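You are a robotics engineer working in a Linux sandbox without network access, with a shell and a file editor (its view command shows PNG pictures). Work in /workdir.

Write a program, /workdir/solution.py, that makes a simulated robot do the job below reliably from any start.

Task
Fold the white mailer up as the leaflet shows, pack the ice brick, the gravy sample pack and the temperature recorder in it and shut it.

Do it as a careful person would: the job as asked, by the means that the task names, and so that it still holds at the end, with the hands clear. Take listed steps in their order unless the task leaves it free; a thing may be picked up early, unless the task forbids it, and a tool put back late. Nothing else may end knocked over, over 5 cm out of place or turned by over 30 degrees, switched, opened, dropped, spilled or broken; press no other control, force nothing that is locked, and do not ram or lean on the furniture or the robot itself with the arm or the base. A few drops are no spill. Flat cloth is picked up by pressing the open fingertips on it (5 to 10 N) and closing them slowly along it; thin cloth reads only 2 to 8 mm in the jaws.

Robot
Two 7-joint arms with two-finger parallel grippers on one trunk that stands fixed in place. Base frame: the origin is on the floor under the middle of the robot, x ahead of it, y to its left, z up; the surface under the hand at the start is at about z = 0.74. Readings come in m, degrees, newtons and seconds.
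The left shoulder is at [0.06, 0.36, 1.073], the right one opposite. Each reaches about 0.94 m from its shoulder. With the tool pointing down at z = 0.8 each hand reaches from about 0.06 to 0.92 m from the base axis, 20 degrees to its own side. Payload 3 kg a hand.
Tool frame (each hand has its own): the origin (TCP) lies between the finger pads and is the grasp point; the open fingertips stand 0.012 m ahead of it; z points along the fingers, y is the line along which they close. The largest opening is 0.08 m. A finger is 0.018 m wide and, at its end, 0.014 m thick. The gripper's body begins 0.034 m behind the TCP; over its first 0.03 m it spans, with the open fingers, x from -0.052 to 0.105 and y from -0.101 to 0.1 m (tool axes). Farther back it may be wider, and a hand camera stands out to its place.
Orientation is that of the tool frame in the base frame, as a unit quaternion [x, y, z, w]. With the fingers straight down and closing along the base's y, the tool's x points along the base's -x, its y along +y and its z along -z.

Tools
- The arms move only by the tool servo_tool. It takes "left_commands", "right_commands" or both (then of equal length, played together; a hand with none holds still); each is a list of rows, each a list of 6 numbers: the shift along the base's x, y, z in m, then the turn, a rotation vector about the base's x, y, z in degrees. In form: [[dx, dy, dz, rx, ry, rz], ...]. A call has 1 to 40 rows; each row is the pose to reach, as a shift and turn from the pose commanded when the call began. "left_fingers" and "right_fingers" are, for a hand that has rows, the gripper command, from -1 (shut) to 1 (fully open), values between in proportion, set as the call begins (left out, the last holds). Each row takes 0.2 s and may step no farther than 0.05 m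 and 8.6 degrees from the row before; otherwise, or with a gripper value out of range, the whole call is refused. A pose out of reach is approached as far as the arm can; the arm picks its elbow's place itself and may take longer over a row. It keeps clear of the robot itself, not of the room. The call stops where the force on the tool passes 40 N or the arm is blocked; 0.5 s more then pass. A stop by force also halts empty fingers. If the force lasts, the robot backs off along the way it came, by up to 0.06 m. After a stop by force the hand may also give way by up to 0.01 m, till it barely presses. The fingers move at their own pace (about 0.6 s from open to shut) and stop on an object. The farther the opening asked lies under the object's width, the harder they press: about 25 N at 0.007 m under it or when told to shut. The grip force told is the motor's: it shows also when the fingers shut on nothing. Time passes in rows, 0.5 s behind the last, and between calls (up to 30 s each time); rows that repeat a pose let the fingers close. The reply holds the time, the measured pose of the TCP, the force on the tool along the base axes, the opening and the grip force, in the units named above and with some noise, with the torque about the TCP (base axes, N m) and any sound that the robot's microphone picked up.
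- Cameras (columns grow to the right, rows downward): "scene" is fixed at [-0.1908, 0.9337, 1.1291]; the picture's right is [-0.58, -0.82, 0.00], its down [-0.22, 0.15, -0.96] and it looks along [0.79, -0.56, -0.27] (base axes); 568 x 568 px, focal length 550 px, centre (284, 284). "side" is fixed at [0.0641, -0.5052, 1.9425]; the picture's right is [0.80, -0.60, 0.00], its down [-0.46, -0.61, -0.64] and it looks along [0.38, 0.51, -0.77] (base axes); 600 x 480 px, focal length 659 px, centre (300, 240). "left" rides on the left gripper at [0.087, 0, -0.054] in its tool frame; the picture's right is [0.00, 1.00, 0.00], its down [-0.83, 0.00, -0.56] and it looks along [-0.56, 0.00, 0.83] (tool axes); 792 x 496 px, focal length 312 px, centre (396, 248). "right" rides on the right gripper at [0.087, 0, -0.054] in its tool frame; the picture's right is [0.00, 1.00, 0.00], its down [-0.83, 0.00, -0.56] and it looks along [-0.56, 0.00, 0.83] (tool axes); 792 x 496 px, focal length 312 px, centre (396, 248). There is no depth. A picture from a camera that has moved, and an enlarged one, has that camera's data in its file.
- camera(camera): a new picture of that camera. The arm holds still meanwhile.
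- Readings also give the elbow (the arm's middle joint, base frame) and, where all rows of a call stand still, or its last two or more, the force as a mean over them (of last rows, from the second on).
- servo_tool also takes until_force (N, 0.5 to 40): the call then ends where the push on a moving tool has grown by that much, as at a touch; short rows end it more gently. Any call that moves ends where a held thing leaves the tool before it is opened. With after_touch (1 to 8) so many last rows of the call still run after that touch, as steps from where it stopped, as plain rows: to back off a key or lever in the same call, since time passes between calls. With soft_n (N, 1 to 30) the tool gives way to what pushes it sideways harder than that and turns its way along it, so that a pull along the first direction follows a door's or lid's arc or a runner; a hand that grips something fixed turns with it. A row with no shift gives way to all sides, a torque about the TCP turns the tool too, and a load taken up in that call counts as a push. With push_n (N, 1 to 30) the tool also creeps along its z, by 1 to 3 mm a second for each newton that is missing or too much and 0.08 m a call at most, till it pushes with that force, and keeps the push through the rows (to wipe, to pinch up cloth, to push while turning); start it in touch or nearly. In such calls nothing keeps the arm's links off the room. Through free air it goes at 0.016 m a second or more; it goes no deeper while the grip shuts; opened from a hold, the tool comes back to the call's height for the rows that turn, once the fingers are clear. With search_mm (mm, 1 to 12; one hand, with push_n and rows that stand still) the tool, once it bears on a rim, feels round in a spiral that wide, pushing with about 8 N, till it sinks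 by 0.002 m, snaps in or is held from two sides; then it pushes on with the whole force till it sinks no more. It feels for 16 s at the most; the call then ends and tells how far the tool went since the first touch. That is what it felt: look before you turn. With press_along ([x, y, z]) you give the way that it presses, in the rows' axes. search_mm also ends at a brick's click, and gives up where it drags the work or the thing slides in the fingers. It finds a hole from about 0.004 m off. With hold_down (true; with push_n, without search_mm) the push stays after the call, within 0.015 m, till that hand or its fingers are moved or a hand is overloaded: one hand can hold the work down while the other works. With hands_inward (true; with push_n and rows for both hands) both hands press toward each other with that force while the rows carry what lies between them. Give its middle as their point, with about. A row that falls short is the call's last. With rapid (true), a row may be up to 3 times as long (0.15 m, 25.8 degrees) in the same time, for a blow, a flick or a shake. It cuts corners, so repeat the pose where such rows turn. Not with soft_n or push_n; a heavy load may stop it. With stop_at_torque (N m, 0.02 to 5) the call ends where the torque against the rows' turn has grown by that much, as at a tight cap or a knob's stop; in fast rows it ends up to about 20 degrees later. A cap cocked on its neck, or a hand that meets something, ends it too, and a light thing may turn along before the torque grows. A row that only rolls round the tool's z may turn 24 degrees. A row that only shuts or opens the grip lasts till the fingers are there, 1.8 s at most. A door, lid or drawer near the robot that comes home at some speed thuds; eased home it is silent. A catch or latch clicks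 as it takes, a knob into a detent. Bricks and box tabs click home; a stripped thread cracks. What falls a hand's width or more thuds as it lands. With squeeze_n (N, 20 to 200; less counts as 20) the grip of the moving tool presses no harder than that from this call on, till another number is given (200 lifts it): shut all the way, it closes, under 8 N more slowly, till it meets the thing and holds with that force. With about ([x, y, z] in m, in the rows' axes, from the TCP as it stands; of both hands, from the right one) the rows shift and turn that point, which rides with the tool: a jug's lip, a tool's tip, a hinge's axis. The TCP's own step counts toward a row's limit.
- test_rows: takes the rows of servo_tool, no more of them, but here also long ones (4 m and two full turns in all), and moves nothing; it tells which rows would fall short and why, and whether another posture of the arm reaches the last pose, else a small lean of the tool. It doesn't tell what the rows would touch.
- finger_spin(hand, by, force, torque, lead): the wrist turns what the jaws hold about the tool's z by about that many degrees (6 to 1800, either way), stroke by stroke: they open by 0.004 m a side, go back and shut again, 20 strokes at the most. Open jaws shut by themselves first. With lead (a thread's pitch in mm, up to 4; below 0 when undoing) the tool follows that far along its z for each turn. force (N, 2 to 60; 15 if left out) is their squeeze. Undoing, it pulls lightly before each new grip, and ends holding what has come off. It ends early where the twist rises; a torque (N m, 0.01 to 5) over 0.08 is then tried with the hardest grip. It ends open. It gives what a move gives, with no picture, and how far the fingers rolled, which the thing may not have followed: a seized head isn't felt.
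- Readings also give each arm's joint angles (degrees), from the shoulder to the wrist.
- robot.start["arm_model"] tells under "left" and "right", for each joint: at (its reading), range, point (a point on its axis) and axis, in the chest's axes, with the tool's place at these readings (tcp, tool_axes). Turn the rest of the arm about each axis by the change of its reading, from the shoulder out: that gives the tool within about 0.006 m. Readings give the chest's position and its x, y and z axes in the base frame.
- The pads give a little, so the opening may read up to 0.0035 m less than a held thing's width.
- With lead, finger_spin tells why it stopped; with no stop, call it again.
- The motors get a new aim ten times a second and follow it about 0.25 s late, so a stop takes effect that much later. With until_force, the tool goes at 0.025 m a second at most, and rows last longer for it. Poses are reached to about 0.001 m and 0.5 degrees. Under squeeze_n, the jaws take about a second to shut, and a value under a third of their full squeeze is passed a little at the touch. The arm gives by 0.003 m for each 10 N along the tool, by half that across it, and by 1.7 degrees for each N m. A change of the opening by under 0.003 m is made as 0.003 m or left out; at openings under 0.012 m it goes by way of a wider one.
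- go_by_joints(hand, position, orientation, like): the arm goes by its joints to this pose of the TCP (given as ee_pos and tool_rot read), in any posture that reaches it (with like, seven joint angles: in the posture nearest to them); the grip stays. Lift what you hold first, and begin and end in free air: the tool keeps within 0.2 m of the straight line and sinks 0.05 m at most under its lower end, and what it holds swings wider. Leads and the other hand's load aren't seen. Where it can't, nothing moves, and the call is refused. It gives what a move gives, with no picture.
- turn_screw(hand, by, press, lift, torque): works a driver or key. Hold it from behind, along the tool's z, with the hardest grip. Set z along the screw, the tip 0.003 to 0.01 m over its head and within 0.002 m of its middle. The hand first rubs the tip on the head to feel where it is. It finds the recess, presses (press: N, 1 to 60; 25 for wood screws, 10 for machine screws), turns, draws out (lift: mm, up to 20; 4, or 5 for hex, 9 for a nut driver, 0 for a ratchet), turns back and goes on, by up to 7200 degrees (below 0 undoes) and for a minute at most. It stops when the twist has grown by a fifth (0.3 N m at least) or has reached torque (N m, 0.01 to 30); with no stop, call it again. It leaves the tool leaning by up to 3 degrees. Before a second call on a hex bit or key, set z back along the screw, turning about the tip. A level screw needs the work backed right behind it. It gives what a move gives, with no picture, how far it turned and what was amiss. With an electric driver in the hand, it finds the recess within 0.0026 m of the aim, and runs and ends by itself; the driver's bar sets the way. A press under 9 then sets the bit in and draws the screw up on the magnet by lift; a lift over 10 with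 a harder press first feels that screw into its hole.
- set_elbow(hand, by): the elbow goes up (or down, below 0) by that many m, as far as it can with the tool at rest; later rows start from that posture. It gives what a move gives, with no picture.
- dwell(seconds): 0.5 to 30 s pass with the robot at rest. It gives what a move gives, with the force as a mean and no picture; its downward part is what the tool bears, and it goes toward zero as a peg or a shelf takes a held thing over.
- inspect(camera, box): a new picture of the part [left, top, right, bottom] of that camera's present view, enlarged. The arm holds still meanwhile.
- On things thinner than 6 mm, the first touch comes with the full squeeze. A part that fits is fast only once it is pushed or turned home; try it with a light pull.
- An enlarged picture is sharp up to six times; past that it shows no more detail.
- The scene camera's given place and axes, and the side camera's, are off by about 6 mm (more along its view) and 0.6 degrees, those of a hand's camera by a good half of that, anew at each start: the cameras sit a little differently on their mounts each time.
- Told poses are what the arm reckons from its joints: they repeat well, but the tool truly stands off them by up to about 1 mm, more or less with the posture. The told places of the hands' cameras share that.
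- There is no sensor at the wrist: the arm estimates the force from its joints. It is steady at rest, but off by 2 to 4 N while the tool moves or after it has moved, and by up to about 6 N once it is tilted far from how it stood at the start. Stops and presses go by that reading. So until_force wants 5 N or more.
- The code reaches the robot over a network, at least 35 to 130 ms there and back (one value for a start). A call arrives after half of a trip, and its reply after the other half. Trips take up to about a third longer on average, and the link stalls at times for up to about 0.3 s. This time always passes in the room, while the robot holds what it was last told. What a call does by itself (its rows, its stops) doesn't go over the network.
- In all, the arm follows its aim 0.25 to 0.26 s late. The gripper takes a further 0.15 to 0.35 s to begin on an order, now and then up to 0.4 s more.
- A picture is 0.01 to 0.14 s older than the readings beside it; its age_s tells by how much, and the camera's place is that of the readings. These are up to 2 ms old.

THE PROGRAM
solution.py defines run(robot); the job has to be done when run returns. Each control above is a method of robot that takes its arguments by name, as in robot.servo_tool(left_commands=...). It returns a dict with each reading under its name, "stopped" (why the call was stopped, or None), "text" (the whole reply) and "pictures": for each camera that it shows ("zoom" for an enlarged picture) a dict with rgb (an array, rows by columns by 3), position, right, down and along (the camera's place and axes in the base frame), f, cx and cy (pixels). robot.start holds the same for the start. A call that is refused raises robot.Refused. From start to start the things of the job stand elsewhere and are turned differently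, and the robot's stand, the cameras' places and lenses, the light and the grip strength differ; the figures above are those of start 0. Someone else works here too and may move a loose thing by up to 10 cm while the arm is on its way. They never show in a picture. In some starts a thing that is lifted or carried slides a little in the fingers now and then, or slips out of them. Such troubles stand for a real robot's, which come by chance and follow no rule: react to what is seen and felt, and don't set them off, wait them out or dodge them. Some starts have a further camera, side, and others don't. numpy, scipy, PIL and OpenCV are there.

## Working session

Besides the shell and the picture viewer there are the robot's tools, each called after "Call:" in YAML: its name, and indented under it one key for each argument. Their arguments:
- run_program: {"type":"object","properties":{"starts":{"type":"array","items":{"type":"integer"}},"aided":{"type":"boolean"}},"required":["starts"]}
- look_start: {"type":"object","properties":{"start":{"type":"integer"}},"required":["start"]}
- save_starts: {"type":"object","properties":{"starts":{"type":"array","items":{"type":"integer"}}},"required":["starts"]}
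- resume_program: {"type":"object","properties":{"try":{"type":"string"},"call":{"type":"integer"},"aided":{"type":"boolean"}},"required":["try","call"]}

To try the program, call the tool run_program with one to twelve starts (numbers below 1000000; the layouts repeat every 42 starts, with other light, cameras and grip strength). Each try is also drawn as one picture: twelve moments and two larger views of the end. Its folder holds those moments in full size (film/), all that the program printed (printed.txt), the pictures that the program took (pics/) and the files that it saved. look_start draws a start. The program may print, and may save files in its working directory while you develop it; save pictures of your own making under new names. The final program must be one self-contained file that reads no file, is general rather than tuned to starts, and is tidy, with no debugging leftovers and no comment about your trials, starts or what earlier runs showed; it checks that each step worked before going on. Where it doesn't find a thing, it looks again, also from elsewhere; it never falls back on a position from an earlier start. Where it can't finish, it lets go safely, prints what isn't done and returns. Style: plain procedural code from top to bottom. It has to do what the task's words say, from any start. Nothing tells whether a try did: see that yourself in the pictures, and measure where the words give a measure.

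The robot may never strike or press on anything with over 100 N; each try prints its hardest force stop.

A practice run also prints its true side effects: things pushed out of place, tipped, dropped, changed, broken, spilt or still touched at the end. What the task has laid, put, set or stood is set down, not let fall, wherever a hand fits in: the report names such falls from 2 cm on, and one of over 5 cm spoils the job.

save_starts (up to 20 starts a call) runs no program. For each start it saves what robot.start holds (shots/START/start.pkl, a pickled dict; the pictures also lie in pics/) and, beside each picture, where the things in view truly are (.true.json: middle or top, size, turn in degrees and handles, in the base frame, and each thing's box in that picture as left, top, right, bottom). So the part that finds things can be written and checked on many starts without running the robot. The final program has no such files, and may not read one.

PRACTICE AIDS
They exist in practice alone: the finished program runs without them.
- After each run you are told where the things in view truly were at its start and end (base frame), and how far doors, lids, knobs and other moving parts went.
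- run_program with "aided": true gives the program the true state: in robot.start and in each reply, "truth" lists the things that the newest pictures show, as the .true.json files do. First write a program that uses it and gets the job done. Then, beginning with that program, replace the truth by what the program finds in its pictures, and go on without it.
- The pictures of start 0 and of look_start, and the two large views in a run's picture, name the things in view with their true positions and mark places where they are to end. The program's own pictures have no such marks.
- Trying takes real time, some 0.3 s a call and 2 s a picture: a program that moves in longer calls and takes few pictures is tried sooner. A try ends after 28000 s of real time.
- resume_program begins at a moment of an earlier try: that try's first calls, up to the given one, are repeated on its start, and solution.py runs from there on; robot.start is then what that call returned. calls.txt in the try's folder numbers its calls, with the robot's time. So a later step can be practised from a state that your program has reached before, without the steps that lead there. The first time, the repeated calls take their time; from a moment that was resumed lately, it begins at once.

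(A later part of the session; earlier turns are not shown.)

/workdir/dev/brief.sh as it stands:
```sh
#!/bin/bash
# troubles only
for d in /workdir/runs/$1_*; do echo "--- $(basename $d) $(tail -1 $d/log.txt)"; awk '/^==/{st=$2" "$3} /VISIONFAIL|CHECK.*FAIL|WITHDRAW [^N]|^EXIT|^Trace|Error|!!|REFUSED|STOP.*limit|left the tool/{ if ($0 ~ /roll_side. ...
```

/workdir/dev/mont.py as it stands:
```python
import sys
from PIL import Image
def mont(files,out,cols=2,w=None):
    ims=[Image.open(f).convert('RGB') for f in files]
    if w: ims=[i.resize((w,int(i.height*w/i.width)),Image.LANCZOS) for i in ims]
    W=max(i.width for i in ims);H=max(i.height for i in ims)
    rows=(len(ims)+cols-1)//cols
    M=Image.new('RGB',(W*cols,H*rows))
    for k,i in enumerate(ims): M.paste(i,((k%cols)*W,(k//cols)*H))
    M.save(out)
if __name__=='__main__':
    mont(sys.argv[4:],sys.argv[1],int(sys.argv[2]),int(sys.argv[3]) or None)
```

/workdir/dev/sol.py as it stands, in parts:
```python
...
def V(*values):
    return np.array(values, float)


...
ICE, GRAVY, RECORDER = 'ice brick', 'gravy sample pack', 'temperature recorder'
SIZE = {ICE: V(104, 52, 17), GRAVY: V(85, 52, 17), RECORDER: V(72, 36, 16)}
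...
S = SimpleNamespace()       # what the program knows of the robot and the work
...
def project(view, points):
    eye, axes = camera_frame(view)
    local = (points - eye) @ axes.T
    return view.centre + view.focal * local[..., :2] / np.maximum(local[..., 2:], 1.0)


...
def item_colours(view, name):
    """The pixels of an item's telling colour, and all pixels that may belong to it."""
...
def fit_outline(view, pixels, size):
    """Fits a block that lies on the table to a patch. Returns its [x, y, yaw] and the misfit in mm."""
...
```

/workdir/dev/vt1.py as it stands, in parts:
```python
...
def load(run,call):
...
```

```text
truly, at the end (base frame, m): white mailer middle [0.552, 0.081, 0.741], turned -90.0 degrees; ice brick middle [0.554, 0.106, 0.751], turned 1.0 degrees; white mailer inside top [0.556, 0.081, 0.743], turned -90.0 degrees; gravy sample pack middle [0.553, 0.052, 0.751], turned 0.0 degrees; temperature recorder middle [0.555, 0.079, 0.768], turned -180.0 degrees; white mailer left wall top middle [0.552, 0.176, 0.811], turned to 88.6 degrees (shut 90.0, open 0.0); white mailer left front ear middle [0.519, 0.176, 0.775], turned to 89.5 degrees (shut 90.0, open 0.0); white mailer left outer wall middle [0.552, 0.179, 0.776], turned to 89.6 degrees (shut 90.0, open 0.0); white mailer left inner wall middle [0.552, 0.172, 0.777], turned to 90.8 degrees (shut 90.0, open 0.0); white mailer left lid wing middle [0.553, 0.166, 0.783], turned to 94.6 degrees (shut 90.0, open 0.0); white mailer left back ear middle [0.584, 0.176, 0.774], turned to 89.5 degrees (shut 90.0, open 0.0); white mailer lid middle [0.552, 0.081, 0.808], turned to 91.4 degrees (shut 90.0, open 0.0); white mailer front wall middle [0.492, 0.081, 0.776], turned to 89.4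 degrees (shut 90.0, open 0.0); white mailer tuck flap middle [0.495, 0.081, 0.775], turned to 88.3 degrees (shut 90.0, open 0.0)
truly, parts that move: white mailer front wall turns from 90 (shut) to 0 (open) degrees: 0 at the start, 0 to 109 on the way, 89.4 at the end; white mailer left front ear turns from 90 (shut) to 0 (open) degrees: -0 at the start, -0 to 146 on the way, 89.5 at the end; white mailer left outer wall turns from 90 (shut) to 0 (open) degrees: -0 at the start, -0.5 to 90.4 on the way, 89.6 at the end; white mailer right front ear turns from 90 (shut) to 0 (open) degrees: -0 at the start, -0 to 144.5 on the way, 89.5 at the end; white mailer back wall turns from 90 (shut) to 0 (open) degrees: -0 at the start, -0 to 155.5 on the way, 90.9 at the end; white mailer left wall top turns from 90 (shut) to 0 (open) degrees: 0 at the start, -0.5 to 99.7 on the way, 88.6 at the end; white mailer right outer wall turns from 90 (shut) to 0 (open) degrees: -0 at the start, -4.3 to 90.4 on the way, 89.6 at the end; white mailer left back ear turns from 90 (shut) to 0 (open) degrees: 0 at the start, -56.5 to 137.8 on the way, 89.5 at the end
The mailer is folded, packed and shut.

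start 53: the program ran to its end; ended at 1174 s after 461 calls; force stops 0; side effects: none; picture: runs/085_start53/film.png
truly, at the start (base frame, m): white mailer middle [0.537, 0.253, 0.741], turned -96.0 degrees; ice brick middle [0.465, -0.156, 0.748], turned -47.0 degrees; white mailer inside top [0.54, 0.253, 0.743], turned -96.0 degrees; gravy sample pack middle [0.397, 0.034, 0.748], turned 104.0 degrees; temperature recorder middle [0.639, -0.116, 0.748], turned -93.0 degrees; white mailer front wall middle [0.444, 0.264, 0.741], turned to 0.0 degrees (shut 90.0, open 0.0); white mailer back wall middle [0.63, 0.243, 0.741], turned to -0.0 degrees (shut 90.0, open 0.0); white mailer left outer wall middle [0.551, 0.385, 0.741], turned to -0.0 degrees (shut 90.0, open 0.0); white mailer left front ear middle [0.458, 0.384, 0.741], turned to -0.0 degrees (shut 90.0, open 0.0); white mailer right inner wall middle [0.513, 0.046, 0.741], turned to 0.0 degrees (shut 90.0, open 0.0); white mailer left back ear middle [0.642, 0.364, 0.741], turned to 0.0 degrees (shut 90.0, open 0.0); white mailer left wall top middle [0.555, 0.423, 0.741], turned to 0.0 degrees (shut 90.0, open 0.0); white mailer right outer wall middle [0.522, 0.121, 0.741], turned to -0.0 degrees (shut 90.0, open 0.0); white mailer right front ear middle [0.431, 0.143, 0.741], turned to -0.0 degrees (shut 90.0, open 0.0); white mailer right back ear middle [0.615, 0.122, 0.741], turned to 0.0 degrees (shut 90.0, open 0.0); white mailer right wall top middle [0.518, 0.083, 0.741], turned to 0.0 degrees (shut 90.0, open 0.0)
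truly, at the end (base frame, m): white mailer middle [0.552, 0.083, 0.741], turned -91.0 degrees; ice brick middle [0.555, 0.11, 0.751], turned 1.0 degrees; white mailer inside top [0.556, 0.083, 0.743], turned -91.0 degrees; gravy sample pack middle [0.556, 0.055, 0.751], turned 0.0 degrees; temperature recorder middle [0.556, 0.083, 0.768], turned 180.0 degrees; white mailer left wall top middle [0.554, 0.178, 0.811], turned to 88.7 degrees (shut 90.0, open 0.0); white mailer left front ear middle [0.521, 0.178, 0.775], turned to 89.5 degrees (shut 90.0, open 0.0); white mailer left outer wall middle [0.554, 0.181, 0.776], turned to 89.6 degrees (shut 90.0, open 0.0); white mailer left inner wall middle [0.554, 0.174, 0.777], turned to 90.7 degrees (shut 90.0, open 0.0); white mailer left lid wing middle [0.555, 0.168, 0.783], turned to 93.4 degrees (shut 90.0, open 0.0); white mailer left back ear middle [0.586, 0.178, 0.774], turned to 89.5 degrees (shut 90.0, open 0.0); white mailer lid middle [0.553, 0.083, 0.808], turned to 91.3 degrees (shut 90.0, open 0.0); white mailer front wall middle [0.493, 0.084, 0.776], turned to 89.4 degrees (shut 90.0, open 0.0); white mailer tuck flap middle [0.496, 0.084, 0.775], turned to 88.3 degrees (shut 90.0, open 0.0)
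truly, parts that move: white mailer front wall turns from 90 (shut) to 0 (open) degrees: 0 at the start, 0 to 108.6 on the way, 89.4 at the end; white mailer back wall turns from 90 (shut) to 0 (open) degrees: -0 at the start, -0 to 154.7 on the way, 91 at the end; white mailer left outer wall turns from 90 (shut) to 0 (open) degrees: -0 at the start, -0.8 to 90.4 on the way, 89.6 at the end; white mailer left front ear turns from 90 (shut) to 0 (open) degrees: -0 at the start, -0 to 146.2 on the way, 89.5 at the end; white mailer right inner wall turns from 90 (shut) to 0 (open) degrees: 0 at the start, 0 to 109.4 on the way, 91.7 at the end; white mailer left back ear turns from 90 (shut) to 0 (open) degrees: 0 at the start, -53.6 to 138.9 on the way, 89.5 at the end; white mailer left wall top turns from 90 (shut) to 0 (open) degrees: 0 at the start, -0.4 to 99.6 on the way, 88.7 at the end; white mailer right outer wall turns from 90 (shut) to 0 (open) degrees: -0 at the start, -3.7 to 90.4 on the way, 89.6 at the end
The mailer is folded, packed and shut.

start 56: the program ran to its end; ended at 1196 s after 452 calls; force stops 0; side effects: none; picture: runs/085_start56/film.png
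truly, at the start (base frame, m): white mailer middle [0.574, 0.244, 0.741], turned 19.0 degrees; ice brick middle [0.367, -0.027, 0.748], turned -167.0 degrees; white mailer inside top [0.573, 0.248, 0.743], turned 19.0 degrees; gravy sample pack middle [0.491, 0.004, 0.748], turned 164.0 degrees; temperature recorder middle [0.655, 0.025, 0.748], turned 20.0 degrees; white mailer back wall middle [0.544, 0.333, 0.741], turned to -0.0 degrees (shut 90.0, open 0.0); white mailer lid middle [0.515, 0.42, 0.741], turned to -0.0 degrees (shut 90.0, open 0.0); white mailer right back ear middle [0.66, 0.37, 0.741], turned to 0.0 degrees (shut 90.0, open 0.0); white mailer left back ear middle [0.43, 0.293, 0.741], turned to 0.0 degrees (shut 90.0, open 0.0); white mailer right lid wing middle [0.622, 0.456, 0.741], turned to 0.0 degrees (shut 90.0, open 0.0); white mailer right outer wall middle [0.7, 0.286, 0.741], turned to -0.0 degrees (shut 90.0, open 0.0); white mailer left lid wing middle [0.408, 0.384, 0.741], turned to 0.0 degrees (shut 90.0, open 0.0); white mailer left outer wall middle [0.448, 0.202, 0.741], turned to -0.0 degrees (shut 90.0, open 0.0); white mailer front wall middle [0.604, 0.156, 0.741], turned to 0.0 degrees (shut 90.0, open 0.0); white mailer right wall top middle [0.736, 0.298, 0.741], turned to 0.0 degrees (shut 90.0, open 0.0); white mailer tuck flap middle [0.487, 0.503, 0.741], turned to -0.0 degrees (shut 90.0, open 0.0)
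truly, at the end (base frame, m): white mailer middle [0.543, 0.082, 0.741], turned -90.0 degrees; ice brick middle [0.546, 0.111, 0.751], turned 180.0 degrees; white mailer inside top [0.547, 0.082, 0.743], turned -90.0 degrees; gravy sample pack middle [0.546, 0.053, 0.751], turned -180.0 degrees; temperature recorder middle [0.546, 0.081, 0.768], turned 0.0 degrees; white mailer left wall top middle [0.543, 0.177, 0.811], turned to 89.0 degrees (shut 90.0, open 0.0); white mailer left front ear middle [0.51, 0.177, 0.775], turned to 89.5 degrees (shut 90.0, open 0.0); white mailer left outer wall middle [0.543, 0.18, 0.776], turned to 89.6 degrees (shut 90.0, open 0.0); white mailer left lid wing middle [0.545, 0.168, 0.782], turned to 92.6 degrees (shut 90.0, open 0.0); white mailer left inner wall middle [0.543, 0.173, 0.777], turned to 90.4 degrees (shut 90.0, open 0.0); white mailer left back ear middle [0.575, 0.177, 0.774], turned to 89.5 degrees (shut 90.0, open 0.0); white mailer lid middle [0.544, 0.082, 0.808], turned to 91.4 degrees (shut 90.0, open 0.0); white mailer front wall middle [0.484, 0.082, 0.776], turned to 89.4 degrees (shut 90.0, open 0.0); white mailer tuck flap middle [0.487, 0.082, 0.775], turned to 88.3 degrees (shut 90.0, open 0.0); white mailer back wall middle [0.602, 0.082, 0.776], turned to 90.9 degrees (shut 90.0, open 0.0)
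truly, parts that move: white mailer back wall turns from 90 (shut) to 0 (open) degrees: -0 at the start, -0 to 155.1 on the way, 90.9 at the end; white mailer lid turns from 90 (shut) to 0 (open) degrees: -0 at the start, -0.9 to 91.4 on the way, 91.4 at the end; white mailer right back ear turns from 90 (shut) to 0 (open) degrees: 0 at the start, -54.9 to 133.4 on the way, 89.5 at the end; white mailer left back ear turns from 90 (shut) to 0 (open) degrees: 0 at the start, -54.9 to 140.4 on the way, 89.5 at the end; white mailer right lid wing turns from 90 (shut) to 0 (open) degrees: 0 at the start, -0.7 to 156.5 on the way, 93.3 at the end; white mailer right outer wall turns from 90 (shut) to 0 (open) degrees: -0 at the start, -3.6 to 90.4 on the way, 89.6 at the end; white mailer left lid wing turns from 90 (shut) to 0 (open) degrees: 0 at the start, 0 to 155.4 on the way, 92.6 at the end; white mailer left outer wall turns from 90 (shut) to 0 (open) degrees: -0 at the start, -0.8 to 90.4 on the way, 89.6 at the end
The mailer is folded, packed and shut.

start 57: the program ran to its end; ended at 46 s after 24 calls; force stops 0; side effects: none; picture: runs/085_start57/film.png
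truly, at the start (base frame, m): white mailer middle [0.535, 0.204, 0.741], turned -102.0 degrees; ice brick middle [0.819, -0.145, 0.748], turned -64.0 degrees; white mailer inside top [0.539, 0.203, 0.743], turned -102.0 degrees; gravy sample pack middle [0.634, -0.21, 0.748], turned -178.0 degrees; temperature recorder middle [0.493, -0.129, 0.748], turned -150.0 degrees; white mailer left outer wall middle [0.563, 0.334, 0.741], turned to -0.0 degrees (shut 90.0, open 0.0); white mailer front wall middle [0.444, 0.223, 0.741], turned to 0.0 degrees (shut 90.0, open 0.0); white mailer left front ear middle [0.47, 0.342, 0.741], turned to -0.0 degrees (shut 90.0, open 0.0); white mailer left wall top middle [0.571, 0.371, 0.741], turned to 0.0 degrees (shut 90.0, open 0.0); white mailer back wall middle [0.627, 0.185, 0.741], turned to -0.0 degrees (shut 90.0, open 0.0); white mailer left back ear middle [0.651, 0.304, 0.741], turned to 0.0 degrees (shut 90.0, open 0.0); white mailer left inner wall middle [0.578, 0.407, 0.741], turned to 0.0 degrees (shut 90.0, open 0.0); white mailer right outer wall middle [0.508, 0.074, 0.741], turned to -0.0 degrees (shut 90.0, open 0.0); white mailer right front ear middle [0.42, 0.104, 0.741], turned to -0.0 degrees (shut 90.0, open 0.0); white mailer lid middle [0.717, 0.166, 0.741], turned to -0.0 degrees (shut 90.0, open 0.0); white mailer left lid wing middle [0.74, 0.276, 0.741], turned to 0.0 degrees (shut 90.0, open 0.0)
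truly, at the end (base frame, m): white mailer middle [0.535, 0.204, 0.741], turned -102.0 degrees; ice brick middle [0.819, -0.145, 0.748], turned -64.0 degrees; white mailer inside top [0.539, 0.203, 0.743], turned -102.0 degrees; gravy sample pack middle [0.634, -0.21, 0.748], turned -178.0 degrees; temperature recorder middle [0.493, -0.129, 0.748], turned -150.0 degrees; white mailer left front ear middle [0.47, 0.342, 0.741], turned to -0.0 degrees (shut 90.0, open 0.0); white mailer left inner wall middle [0.578, 0.407, 0.741], turned to 0.0 degrees (shut 90.0, open 0.0); white mailer left wall top middle [0.571, 0.371, 0.741], turned to 0.0 degrees (shut 90.0, open 0.0); white mailer left outer wall middle [0.563, 0.334, 0.741], turned to -0.0 degrees (shut 90.0, open 0.0); white mailer front wall middle [0.444, 0.223, 0.741], turned to 0.0 degrees (shut 90.0, open 0.0); white mailer left back ear middle [0.651, 0.304, 0.741], turned to 0.0 degrees (shut 90.0, open 0.0); white mailer back wall middle [0.627, 0.185, 0.741], turned to -0.0 degrees (shut 90.0, open 0.0); white mailer left lid wing middle [0.74, 0.276, 0.741], turned to 0.0 degrees (shut 90.0, open 0.0); white mailer right front ear middle [0.42, 0.104, 0.741], turned to -0.0 degrees (shut 90.0, open 0.0)
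truly, parts that move: white mailer left outer wall turns from 90 (shut) to 0 (open) degrees: -0 at the start, -0 to -0 on the way, -0 at the end; white mailer front wall turns from 90 (shut) to 0 (open) degrees: 0 at the start, 0 to 0 on the way, 0 at the end; white mailer left front ear turns from 90 (shut) to 0 (open) degrees: -0 at the start, -0 to -0 on the way, -0 at the end; white mailer left wall top turns from 90 (shut) to 0 (open) degrees: 0 at the start, 0 to 0 on the way, 0 at the end; white mailer back wall turns from 90 (shut) to 0 (open) degrees: -0 at the start, -0 to -0 on the way, -0 at the end; white mailer left back ear turns from 90 (shut) to 0 (open) degrees: 0 at the start, 0 to 0 on the way, 0 at the end; white mailer left inner wall turns from 90 (shut) to 0 (open) degrees: 0 at the start, 0 to 0 on the way, 0 at the end; white mailer right outer wall turns from 90 (shut) to 0 (open) degrees: -0 at the start, -0 to -0 on the way, -0 at the end
Stopped: the ice brick is not to be found. Not done: making room, the front wall, the back crease, the back wall, the right ears, the left ears, the left outer wall, the right outer wall, the right inner wall, the left inner wall, standing the tray for packing, packing the ice brick, packing the gravy sample pack, packing the temperature recorder, the tuck flap, the right wing, the left wing, shutting the lid.

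start 58: the program ran to its end; ended at 1258 s after 504 calls; force stops 0; side effects: none; picture: runs/085_start58/film.png
truly, at the start (base frame, m): white mailer middle [0.473, 0.165, 0.741], turned -113.0 degrees; ice brick middle [0.36, -0.176, 0.748], turned -118.0 degrees; white mailer inside top [0.477, 0.163, 0.743], turned -113.0 degrees; gravy sample pack middle [0.526, -0.186, 0.748], turned 18.0 degrees; temperature recorder middle [0.501, -0.056, 0.748], turned 27.0 degrees; white mailer left back ear middle [0.606, 0.239, 0.741], turned to 0.0 degrees (shut 90.0, open 0.0); white mailer left lid wing middle [0.688, 0.194, 0.741], turned to 0.0 degrees (shut 90.0, open 0.0); white mailer back wall middle [0.559, 0.127, 0.741], turned to -0.0 degrees (shut 90.0, open 0.0); white mailer left outer wall middle [0.526, 0.287, 0.741], turned to -0.0 degrees (shut 90.0, open 0.0); white mailer left wall top middle [0.541, 0.321, 0.741], turned to 0.0 degrees (shut 90.0, open 0.0); white mailer lid middle [0.643, 0.091, 0.741], turned to -0.0 degrees (shut 90.0, open 0.0); white mailer left inner wall middle [0.556, 0.356, 0.741], turned to 0.0 degrees (shut 90.0, open 0.0); white mailer left front ear middle [0.437, 0.313, 0.741], turned to -0.0 degrees (shut 90.0, open 0.0); white mailer tuck flap middle [0.724, 0.056, 0.741], turned to -0.0 degrees (shut 90.0, open 0.0); white mailer front wall middle [0.388, 0.202, 0.741], turned to 0.0 degrees (shut 90.0, open 0.0); white mailer right back ear middle [0.509, 0.017, 0.741], turned to 0.0 degrees (shut 90.0, open 0.0)
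truly, at the end (base frame, m): white mailer middle [0.537, 0.08, 0.741], turned -90.0 degrees; ice brick middle [0.539, 0.109, 0.751], turned -180.0 degrees; white mailer inside top [0.541, 0.08, 0.743], turned -90.0 degrees; gravy sample pack middle [0.54, 0.054, 0.751], turned 0.0 degrees; temperature recorder middle [0.541, 0.081, 0.768], turned 0.0 degrees; white mailer left wall top middle [0.537, 0.175, 0.811], turned to 88.3 degrees (shut 90.0, open 0.0); white mailer left front ear middle [0.504, 0.175, 0.775], turned to 89.5 degrees (shut 90.0, open 0.0); white mailer left outer wall middle [0.537, 0.179, 0.776], turned to 89.6 degrees (shut 90.0, open 0.0); white mailer left inner wall middle [0.537, 0.172, 0.777], turned to 91.1 degrees (shut 90.0, open 0.0); white mailer left lid wing middle [0.538, 0.166, 0.783], turned to 92.8 degrees (shut 90.0, open 0.0); white mailer left back ear middle [0.569, 0.176, 0.774], turned to 89.5 degrees (shut 90.0, open 0.0); white mailer lid middle [0.538, 0.08, 0.808], turned to 91.3 degrees (shut 90.0, open 0.0); white mailer front wall middle [0.478, 0.08, 0.776], turned to 89.4 degrees (shut 90.0, open 0.0); white mailer tuck flap middle [0.481, 0.08, 0.775], turned to 88.3 degrees (shut 90.0, open 0.0); white mailer back wall middle [0.596, 0.081, 0.776], turned to 91.0 degrees (shut 90.0, open 0.0)
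truly, parts that move: white mailer left back ear turns from 90 (shut) to 0 (open) degrees: 0 at the start, -55.1 to 138.3 on the way, 89.5 at the end; white mailer left lid wing turns from 90 (shut) to 0 (open) degrees: 0 at the start, 0 to 156.3 on the way, 92.8 at the end; white mailer back wall turns from 90 (shut) to 0 (open) degrees: -0 at the start, -0 to 155.1 on the way, 91 at the end; white mailer left outer wall turns from 90 (shut) to 0 (open) degrees: -0 at the start, -0.8 to 90.4 on the way, 89.6 at the end; white mailer left wall top turns from 90 (shut) to 0 (open) degrees: 0 at the start, -0.4 to 99.7 on the way, 88.3 at the end; white mailer lid turns from 90 (shut) to 0 (open) degrees: -0 at the start, -0.9 to 91.3 on the way, 91.3 at the end; white mailer left inner wall turns from 90 (shut) to 0 (open) degrees: 0 at the start, 0 to 106.9 on the way, 91.1 at the end; white mailer left front ear turns from 90 (shut) to 0 (open) degrees: -0 at the start, -0 to 147.5 on the way, 89.5 at the end
Setback: stopped in row 3 (right hand): the held thing left the tool; the commanded pose is now the measured one
Setback: the fingers met something over the gravy sample pack
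The mailer is folded, packed and shut.

start 61: the program ran to its end; ended at 1222 s after 493 calls; force stops 0; side effects: none; picture: runs/085_start61/film.png
truly, at the start (base frame, m): white mailer middle [0.529, 0.245, 0.741], turned -113.0 degrees; ice brick middle [0.462, -0.179, 0.748], turned -150.0 degrees; white mailer inside top [0.533, 0.243, 0.743], turned -113.0 degrees; gravy sample pack middle [0.595, -0.152, 0.748], turned -38.0 degrees; temperature recorder middle [0.778, -0.071, 0.748], turned -161.0 degrees; white mailer left front ear middle [0.492, 0.392, 0.741], turned to -0.0 degrees (shut 90.0, open 0.0); white mailer left outer wall middle [0.581, 0.367, 0.741], turned to -0.0 degrees (shut 90.0, open 0.0); white mailer front wall middle [0.443, 0.281, 0.741], turned to 0.0 degrees (shut 90.0, open 0.0); white mailer left wall top middle [0.596, 0.402, 0.741], turned to 0.0 degrees (shut 90.0, open 0.0); white mailer left inner wall middle [0.61, 0.436, 0.741], turned to 0.0 degrees (shut 90.0, open 0.0); white mailer left back ear middle [0.661, 0.32, 0.741], turned to 0.0 degrees (shut 90.0, open 0.0); white mailer back wall middle [0.615, 0.208, 0.741], turned to -0.0 degrees (shut 90.0, open 0.0); white mailer right front ear middle [0.397, 0.169, 0.741], turned to -0.0 degrees (shut 90.0, open 0.0); white mailer right outer wall middle [0.477, 0.122, 0.741], turned to -0.0 degrees (shut 90.0, open 0.0); white mailer left lid wing middle [0.744, 0.276, 0.741], turned to 0.0 degrees (shut 90.0, open 0.0); white mailer right back ear middle [0.566, 0.097, 0.741], turned to 0.0 degrees (shut 90.0, open 0.0)
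truly, at the end (base frame, m): white mailer middle [0.532, 0.086, 0.741], turned -89.0 degrees; ice brick middle [0.534, 0.114, 0.751], turned -180.0 degrees; white mailer inside top [0.536, 0.086, 0.743], turned -89.0 degrees; gravy sample pack middle [0.535, 0.056, 0.751], turned 0.0 degrees; temperature recorder middle [0.535, 0.085, 0.768], turned -180.0 degrees; white mailer left wall top middle [0.531, 0.181, 0.811], turned to 89.4 degrees (shut 90.0, open 0.0); white mailer left front ear middle [0.498, 0.181, 0.775], turned to 89.5 degrees (shut 90.0, open 0.0); white mailer left outer wall middle [0.531, 0.184, 0.776], turned to 89.6 degrees (shut 90.0, open 0.0); white mailer left inner wall middle [0.531, 0.177, 0.777], turned to 90.0 degrees (shut 90.0, open 0.0); white mailer left lid wing middle [0.532, 0.171, 0.783], turned to 93.4 degrees (shut 90.0, open 0.0); white mailer left back ear middle [0.563, 0.181, 0.774], turned to 89.5 degrees (shut 90.0, open 0.0); white mailer lid middle [0.532, 0.086, 0.808], turned to 91.4 degrees (shut 90.0, open 0.0); white mailer front wall middle [0.472, 0.085, 0.776], turned to 89.4 degrees (shut 90.0, open 0.0); white mailer tuck flap middle [0.475, 0.085, 0.775], turned to 88.2 degrees (shut 90.0, open 0.0); white mailer back wall middle [0.59, 0.086, 0.776], turned to 90.9 degrees (shut 90.0, open 0.0); leaflet middle [0.853, 0.534, 0.873], turned -89.0 degrees
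truly, parts that move: white mailer left front ear turns from 90 (shut) to 0 (open) degrees: -0 at the start, -0 to 144.2 on the way, 89.5 at the end; white mailer left outer wall turns from 90 (shut) to 0 (open) degrees: -0 at the start, -0.5 to 90.4 on the way, 89.6 at the end; white mailer front wall turns from 90 (shut) to 0 (open) degrees: 0 at the start, 0 to 107.1 on the way, 89.4 at the end; white mailer left wall top turns from 90 (shut) to 0 (open) degrees: 0 at the start, -0.5 to 99.7 on the way, 89.4 at the end; white mailer left inner wall turns from 90 (shut) to 0 (open) degrees: 0 at the start, 0 to 107.6 on the way, 90 at the end; white mailer left back ear turns from 90 (shut) to 0 (open) degrees: 0 at the start, -55.4 to 139 on the way, 89.5 at the end; white mailer back wall turns from 90 (shut) to 0 (open) degrees: -0 at the start, -0 to 155.2 on the way, 90.9 at the end; white mailer right front ear turns from 90 (shut) to 0 (open) degrees: -0 at the start, -0 to 144.8 on the way, 89.5 at the end
Setback: stopped in row 8 (right hand): the held thing left the tool; the commanded pose is now the measured one
The mailer is folded, packed and shut.
```

```bash
cd /workdir; N=8 dev/brief.sh 085; grep -h '^P ice' runs/085_*/log.txt | cut -c1-60; sed -n '/== 13/,$p' runs/085_start44/log.txt | grep -v ' camer ' | sed -E 's/ j\[[^]]*\]//g' | cut -c1-170 | head -50
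```

```text
--- 085_start4 END 1219.0 482
--- 085_start44 END 932.2 391
[13 pack]  #345 842s servo pack:915 r12 m[-22.7 -142.4 111.3] F[-0.5 -1.9 -1.6] g43.7/0 STOP row 8 (right hand): the held thing left the tool; the commanded pose is now t
[13 pack] WITHDRAW Setback('row 8 (right hand): the held thing left the tool; the commanded pose is now the measured one')
[13 pack] CHECK is_packed FAILED
[13 pack] WITHDRAW Setback('the fingers met something over the gravy sample pack')
[13 pack] CHECK is_packed FAILED
[13 pack] WITHDRAW Setback('the fingers met something over the gravy sample pack')
[13 pack] CHECK is_packed FAILED
--- 085_start45 END 1112.4 428
--- 085_start48 END 1210.0 465
[1 clear_table]  #39 74s servo move_aside:886 r11 m[423.1 -299.8 48.2] F[-0.4 -0.3 -0.9] g41.5/0 STOP row 11 (right hand): the held thing left the tool; the commanded pos
[1 clear_table] WITHDRAW Setback('row 11 (right hand): the held thing left the tool; the commanded pose is now the measured one')
--- 085_start50 END 1288.4 515
[12 pack]  #347 846s servo pick:848<pack:909 r3 m[-79.7 -333.7 48.4] F[-0.3 -0.2 -1. ] g41.3/0 STOP row 3 (right hand): the held thing left the tool; the commanded pose i
[12 pack] WITHDRAW Setback('row 3 (right hand): the held thing left the tool; the commanded pose is now the measured one')
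[12 pack] CHECK is_packed FAILED
[13 pack]  #382 916s servo pack:913 r4 m[-22.7 -290.4 48.2] F[0.5 0.1 1.8] g42.7/2 STOP row 4 (right hand): the held thing left the tool; the commanded pose is now the me
[13 pack] WITHDRAW Setback('row 4 (right hand): the held thing left the tool; the commanded pose is now the measured one')
[13 pack] CHECK is_packed FAILED
--- 085_start51 END 1146.0 439
--- 085_start53 END 1173.7 461
--- 085_start56 END 1195.7 452
--- 085_start57 END 45.8 24
--- 085_start58 END 1257.8 504
[1 clear_table]  #19 39s servo pick:848<move_aside:881 r3 m[186.6 -302.7 48.5] F[-0.1 0.9 0.5] g41.4/0 STOP row 3 (right hand): the held thing left the tool; the commande
[1 clear_table] WITHDRAW Setback('row 3 (right hand): the held thing left the tool; the commanded pose is now the measured one')
[13 pack] WITHDRAW Setback('the fingers met something over the gravy sample pack')
[13 pack] CHECK is_packed FAILED
--- 085_start61 END 1222.2 493
[2 raise_front]  #59 94s servo lift_front:1153<raise_front:1110 r12 m[81.6 -12.8 168.9] F[-1.6 2.2 0.7] g80.0/0 !! right hand out of reach, row 12 (row 12: the arm is str
[2 raise_front]  #79 150s servo lift_front:1172<raise_front:1110 r4 m[59.8 -3.6 105.6] F[-0.4 1.3 -0.2] g80.0/0 !! right hand out of reach, row 3 (row 3: the arm is stret
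[14 pack]  #376 879s servo pack:915 r13 m[-23.3 -158.1 111.8] F[-1.3 -0.8 -1. ] g28.3/0 STOP row 8 (right hand): the held thing left the tool; the commanded pose is now t
[14 pack] WITHDRAW Setback('row 8 (right hand): the held thing left the tool; the commanded pose is now the measured one')
[14 pack] CHECK is_packed FAILED
P ice brick True i[ 1.5 25.5 11.   0.7  0. ] g[ 195.3 -324.8
P ice brick True i[ 2.2 27.7 11.   1.6  0. ] g[ -90.8 -335. 
P ice brick True i[ 1.9 26.6 11.   1.7  0. ] g[ 132.7 -352.8
P ice brick True i[ 2.  27.3 11.   1.9  0. ] g[-123.1 -337. 
P ice brick False i[ -73.6 -331.7    8.    -0.7    0. ] g[  
P ice brick True i[ 2.8 27.4 11.   0.3  0. ] g[  69.1 -334.8
P ice brick True i[ 2.2 26.2 11.   0.8  0. ] g[  58.  -365. 
P ice brick True i[ 2.1 27.7 11.   1.4  0. ] g[ 154.1 -329.6
P ice brick True i[ 3.  30.1 11.   0.2  0. ] g[  -7.6 -331. 
P ice brick True i[ 2.7 27.8 11.  -0.8  0. ] g[ -52.1 -332.4
P ice brick True i[ 2.1 27.5 11.   0.3  0. ] g[  73.8 -332.2
== 13 pack ('gravy sample pack',) after call 337 t=822.4
 #338 832s servo find_item:764<pick:838 r19 m[-92. -334.7 95.9] F[-1.1 -2.7 -0.4] g80.0/0
I gravy sample pack [ 452.9 -249.4    0.3] err[0.9 0.6 0.3]
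 #340 833s servo pick:841<pack:909 r3 m[-92. -333.8 42.8] F[-1.2 -1.5 0.5] g80.0/0
 #341 835s servo pick:842<pack:909 r6 m[-92.1 -334.7 21.3] F[0.1 -1.4 -1.5] g80.0/0
 #342 837s servo pick:844<pack:909 r5 m[-92.2 -334.6 21.4] F[-0.4 -1.6 0.9] g51.1/38
 #343 838s servo pick:848<pack:909 r3 m[-91.9 -334.5 48.7] F[0. -1.4 -1.8] g51.1/38
 #344 840s servo pack:913 r3 m[-23.2 -290. 48.8] F[-1.6 -1. -0.6] g51.1/38
 #345 842s servo pack:915 r12 m[-22.7 -142.4 111.3] F[-0.5 -1.9 -1.6] g43.7/0 STOP stopped in row 8 (right hand): the held thing left the tool; the commanded pose is now 
WITHDRAW Setback('stopped in row 8 (right hand): the held thing left the tool; the commanded pose is now the measured one')
 #346 843s servo withdraw:431<withdraw:1674 l5 m[-91.5 335.2 300.2] F[0.7 0.5 -0.4] g79.6/0
 #347 844s servo withdraw:434<withdraw:1674 l1 m[-91.5 335.2 300.2] F[0.7 0.5 -0.6] g79.6/0
 #348 846s servo withdraw:431<withdraw:1674 r5 m[-22.8 -142.4 111.4] F[0. -1.6 -1.3] g43.7/0
 #349 847s servo withdraw:434<withdraw:1674 r6 m[-22.6 -142.8 201.2] F[0.2 -2.3 -1.2] g43.7/0
 #350 851s servo go_home:372<withdraw:435 r16 m[-68.5 -504.3 300.1] F[0.1 -0.7 0.3] g43.7/0
 #351 852s go_by go_by_joints:343<mind_posture:366 r [-9, -21, 0, 146, 0, 55, -98] e[-0.1 0. 0.2] 
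 #352 854s go_by go_by_joints:343<mind_posture:366 r [-21, -22, 13, 146, 6, 55, -103] e[0. 0.2 0.1] 
 #353 858s servo look:672<is_packed:934 r15 m[-15.3 -19.6 290. ] F[1.2 -2.9 -0.9] g80.0/0
 #354 859s go_by go_by_joints:343<mind_posture:366 r [22, 19, 22, 101, -8, 62, -42] e[0.2 0.4 0.5] 
V r ok a0.86/148 2s at[552.1 82.8 -1.6] moved[0.1 0.5 0. ] err[0.1 0.8 0.4] tilt0
P gravy sample pack False i[ 2.1 27.2 11.   1.6  0. ] g[ -21.2 -182.5    8.    -0.4    0. ] t[ 126.9 -333.5    8.   -44.4    0. ]
CHECK is_packed FAILED
 #356 865s servo find_item:764<pick:835 r17 m[-126.5 -206. 399.9] F[-0.1 -2.2 -0.7] g80.0/0
I gravy sample pack [528.5 -97.4 178.6] err[2.5 1.6 0.6]
 #358 869s servo find_item:764<pick:838 r13 m[-20.5 -180.7 95.8] F[-0.3 -1.4 1.1] g80.0/0
I gravy sample pack [526.3 -98.3 178.4] err[0.3 0.7 0.4]
 #360 872s servo pick:841<pack:909 r3 m[-23.1 -181.3 42.6] F[-0.1 -2. 0.1] g80.0/0
 #361 873s servo pick:842<pack:909 r6 m[-22.2 -181.2 36.9] F[-0.8 -2.4 0. ] g80.0/0 STOP stopped in row 5 (right hand): the force on the tool changed by as much as was as
WITHDRAW Setback('the fingers met something over the gravy sample pack')
 #362 875s servo withdraw:431<withdraw:1674 l5 m[-91.6 334.7 300.2] F[0.3 0.6 1.4] g79.6/0
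 #363 875s servo withdraw:434<withdraw:1674 l1 m[-91.6 334.7 300.2] F[0.6 0.7 1.4] g79.6/0
 #364 877s servo withdraw:431<withdraw:1674 r5 m[-22.7 -181.3 37.4] F[0.4 -1.4 1.6] g80.0/0
 #365 879s servo withdraw:434<withdraw:1674 r6 m[-23.6 -182.8 126.2] F[0.2 -2.9 -0.4] g80.0/0
 #366 883s servo go_home:372<withdraw:435 r18 m[-69.6 -506.1 299.8] F[0.7 -3. -0.5] g80.0/0
 #367 884s go_by go_by_joints:343<mind_posture:366 r [-14, -21, 6, 146, 3, 55, -100] e[0. 0.4 0.5] 
 #368 885s go_by go_by_joints:343<mind_posture:366 r [-23, -22, 14, 146, 6, 56, -104] e[0.1 0.6 0.7] 
 #369 889s servo look:672<is_packed:934 r15 m[-14.7 -19.8 289.5] F[-0.1 -1.9 -0.9] g80.0/0
 #370 890s go_by go_by_joints:343<mind_posture:366 r [21, 19, 23, 101, -8, 62, -42] e[-0. 0.5 0.8] 
V r ok a0.85/147 3s at[552.2 82.6 -1.5] moved[0.1 -0.2 0.1] err[0.2 0.6 0.5] tilt0
P gravy sample pack False i[ 2.1 27.5 11.   1.5  0. ] g[ -21.5 -182.2    8.    -0.5    0. ] t[ 126.4 -333.4    8.   -44.5    0. ]
CHECK is_packed FAILED
 #372 897s servo find_item:764<pick:838 r19 m[-23.2 -181.8 95.9] F[-0.7 -3. 0.5] g80.0/0
I gravy sample pack [526.4 -98.2 178.4] err[0.4 0.8 0.4]
 #374 899s servo pick:841<pack:909 r3 m[-23.1 -181.5 42.5] F[-0.5 -0.6 0.5] g80.0/0
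 #375 901s servo pick:842<pack:909 r6 m[-22.8 -180.3 36.4] F[0.1 -2.5 0.4] g80.0/0 STOP stopped in row 5 (right hand): the force on the tool changed by as much as was ask
WITHDRAW Setback('the fingers met something over the gravy sample pack')
 #376 902s servo withdraw:431<withdraw:1674 l5 m[-91.3 335. 300.2] F[0.2 -0.8 1.6] g79.6/0
 #377 903s servo withdraw:434<withdraw:1674 l1 m[-91.3 335. 300.2] F[0.1 -0.8 1.4] g79.6/0
 #378 904s servo withdraw:431<withdraw:1674 r5 m[-23.2 -180.8 36.9] F[0.4 -0.9 2.1] g80.0/0
 #379 906s servo withdraw:434<withdraw:1674 r6 m[-24.7 -183. 125.2] F[-0.2 -1.9 0. ] g80.0/0
```

```bash
cd /workdir && for f in runs/07[5-9]_*/log.txt runs/08*/log.txt; do grep -B4 'STOP.*held thing left' $f | grep -v roll_side | grep -E 'pick|pack|move_aside|set_down' | sed -E 's/ j\[[^]]*\]//g; s/ F\[[^]]*\]//; s/stopped in //; s/ \(right hand.*//; s/ servo//' | awk -v f=$(dirname $f) '{a[NR]=$0} /STOP row [0-9]+$/{print f; for(i=(NR>3?NR-3:1);i<=NR;i++) if (a[i] !~ /g(7|8)[0-9]\./) print a[i]}'; done 2>/dev/null | cut -c1-110; grep -c 'not in the fingers' runs/07[5-9]_*/log.txt runs/08*/log.txt | grep -v ':0'
```

```text
runs/077_start14
 #37 85s pick:814<move_aside:848 r5 m[-233.3 -6.9 20. ] g35.0/44
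 #38 86s pick:817<move_aside:848 r3 m[-232.8 -6.9 47.9] g35.0/43
 #39 88s move_aside:852<clear_table:863 r10 m[-412.6 50.4 48. ] g28.3/0 STOP row 7
runs/078_start16
 #342 818s pick:819<pack:884 r5 m[88.4 -330.6 21. ] g51.4/36
 #343 819s pick:823<pack:884 r3 m[87.4 -330.9 48.4] g51.4/36
 #344 821s pack:888 r4 m[-15.6 -291.8 48.7] g44.0/0 STOP row 4
runs/085_start44
 #342 837s pick:844<pack:909 r5 m[-92.2 -334.6 21.4] g51.1/38
 #343 838s pick:848<pack:909 r3 m[-91.9 -334.5 48.7] g51.1/38
 #344 840s pack:913 r3 m[-23.2 -290. 48.8] g51.1/38
 #345 842s pack:915 r12 m[-22.7 -142.4 111.3] g43.7/0 STOP row 8
runs/085_start48
 #37 71s pick:844<move_aside:881 r5 m[123.6 -247.1 20. ] g51.4/38
 #38 72s pick:848<move_aside:881 r3 m[123.9 -247.7 48.8] g51.4/38
 #39 74s move_aside:886 r11 m[423.1 -299.8 48.2] g41.5/0 STOP row 11
runs/085_start50
 #346 845s pick:844<pack:909 r5 m[-79.6 -333.6 20.1] g51.4/43
 #347 846s pick:848<pack:909 r3 m[-79.7 -333.7 48.4] g41.3/0 STOP row 3
runs/085_start50
 #380 913s pick:844<pack:909 r5 m[66.9 -334.5 21. ] g51.1/44
 #381 914s pick:848<pack:909 r3 m[66.4 -334.6 48.3] g51.1/43
 #382 916s pack:913 r4 m[-22.7 -290.4 48.2] g42.7/2 STOP row 4
runs/085_start58
 #18 38s pick:844<move_aside:881 r5 m[186.4 -302.9 20.6] g51.4/31
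 #19 39s pick:848<move_aside:881 r3 m[186.6 -302.7 48.5] g41.4/0 STOP row 3
runs/085_start61
 #373 874s pick:844<pack:909 r5 m[213.1 -333.4 19.7] g35.2/30
 #374 875s pick:848<pack:909 r3 m[212.3 -333.2 47.2] g35.2/30
 #375 877s pack:913 r8 m[-23.3 -291.4 47.2] g35.2/30
 #376 879s pack:915 r13 m[-23.3 -158.1 111.8] g28.3/0 STOP row 8
runs/077_start14/log.txt:1
runs/084_start19/log.txt:1
runs/084_start4/log.txt:1
```

```bash
cd /workdir && grep -v ' servo ' runs/085_start57/log.txt | cut -c1-200; ls runs/085_start57/pics | grep png | tr '\n' ' '
```

```text
== 0 survey () after call 0 t=0.0
 #2 3s camer take_picture:498<survey:790
V r ok a1.00/300 7s at[529.3 198.6 -11.7] moved[19.3 -1.4 -11.7] err[-5.7 -5.4 0.3] tilt0
 #4 11s camer take_picture:498<survey:801
 #6 14s camer take_picture:498<survey:801
 #8 18s go_by go_by_joints:343<mind_posture:366 l [-22, -22, 14, 146, 6, 56, -103] e[0. 0.1 -0.4] 
 #10 20s camer take_picture:498<survey:801
 #12 23s camer take_picture:498<survey:801
CAL True [534.7 203.9 -12.1] [-0.3 -0.1 -0.1] {'left': [-0.8, 1.11, 8.2, -0.13, -0.44, 0.1], 'right': [4.36, 3.4, 3.18, -0.08, 0.0, -0.33]} 0.99 table [ 424. -520.] leaflet [868. 420.]
I ice brick None true[ 819. -145.  -64.] boxNone
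I gravy sample pack [ 634.8 -210.3    2.6] err[ 0.8 -0.3  0.6]
I temperature recorder [ 492.3 -128.6   30.4] err[-0.7  0.4  0.4]
== 1 clear_table () after call 12 t=23.1
 #14 32s camer take_picture:498<find_item:765
I ice brick None true[ 819. -145.  -64.] boxNone
 #16 34s camer take_picture:498<find_item:765
I ice brick None true[ 819. -145.  -64.] boxNone
 #18 36s camer take_picture:498<find_item:765
I ice brick None true[ 819. -145.  -64.] boxNone
WITHDRAW None
 #24 46s go_by go_by_joints:343<mind_posture:366 r [-23, -22, 14, 146, 6, 56, -103] e[-0.4 0.2 0.1] 
END 45.8 24
000_left.png 000_right.png 000_scene.png 000_side.png 002_right.png 005_left.png 007_left.png 012_right.png 015_right.png 018_right.png 020_right.png 022_right.png 
```

```bash
cd /workdir && for s in 4 19; do grep -B5 'not in the fingers' runs/084_start$s/log.txt | sed -E 's/ j\[[^]]*\]//g; s/ F\[[^]]*\]//' | cut -c1-130; done; python3 dev/mont.py /tmp/m.png 2 780 runs/085_start57/pics/002_right.png runs/085_start57/pics/022_right.png; cat > /tmp/a.py <<'E'
exec(open('/workdir/dev/vt1.py').read())
for c in (14,16,18):
    r=load('085_start57',c); v=r[0] if isinstance(r,tuple) else r
    px=project(v,V(819,-145,757)); x,y=px.astype(int)
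    print(c,px,S.brown,v.rgb[y-2:y+3,x-2:x+3].mean((0,1)),v.hidden[y,x])
    t,w=item_colours(v,ICE); print(t.sum())
    l=cv2.connectedComponents(w.astype(np.uint8))[1]
    for k in np.argsort(-np.bincount(l.ravel()))[1:4]:
        p=np.argwhere(l==k)[:,::-1]; print(len(p),p.mean(0),fit_outline(v,p,SIZE[ICE]))
E
python3 /tmp/a.py
```

```text
 #41 79s camer take_picture:497<find_item:764
I gravy sample pack [470.6 -57.5  14.1] err[-0.4  0.5  0.1]
 #42 81s servo pick:839<move_aside:879 r3 m[-23.5 -352.1 43.1] g80.0/0
 #43 83s servo pick:840<move_aside:879 r6 m[-23.1 -352.1 20.7] g80.0/0
 #44 85s servo pick:842<move_aside:879 r5 m[-23.1 -352.1 20.7] g44.2/0
WITHDRAW Setback('the gravy sample pack is not in the fingers')
 #31 55s camer take_picture:497<find_item:764
I gravy sample pack [ 595.5 -152.   141.9] err[ 0.5  0.  -0.1]
 #32 57s servo pick:839<move_aside:879 r3 m[216.8 -338.1 42.8] g79.4/0
 #33 59s servo pick:840<move_aside:879 r6 m[216.6 -338.2 20.5] g79.4/0
 #34 61s servo pick:842<move_aside:879 r5 m[216.6 -338.2 20.5] g43.4/0
WITHDRAW Setback('the gravy sample pack is not in the fingers')
14 [380.9 324.5] {'right': array([148.9, 121. ,  95.4], dtype=float32), 'left': array([127., 103.,  82.], dtype=float32)} [ 97.8 148.7 201.7] False
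869
869 [381.8 319.4] (array([ 816.7, -144.1,  117.6]), np.float64(5.472119659697683))
16 [386.7 319.2] {'right': array([148.9, 121. ,  95.4], dtype=float32), 'left': array([127., 103.,  82.], dtype=float32)} [114.8 170.9 223.8] False
950
950 [387.6 314.3] (array([ 817.7, -143.6,  115.5]), np.float64(5.342271698931004))
18 [343.5 275.6] {'right': array([148.9, 121. ,  95.4], dtype=float32), 'left': array([127., 103.,  82.], dtype=float32)} [ 93.  134.8 186.8] False
1297
1297 [345.2 270.3] (array([ 817.4, -143.5,  116.1]), np.float64(4.569870772738681))
```

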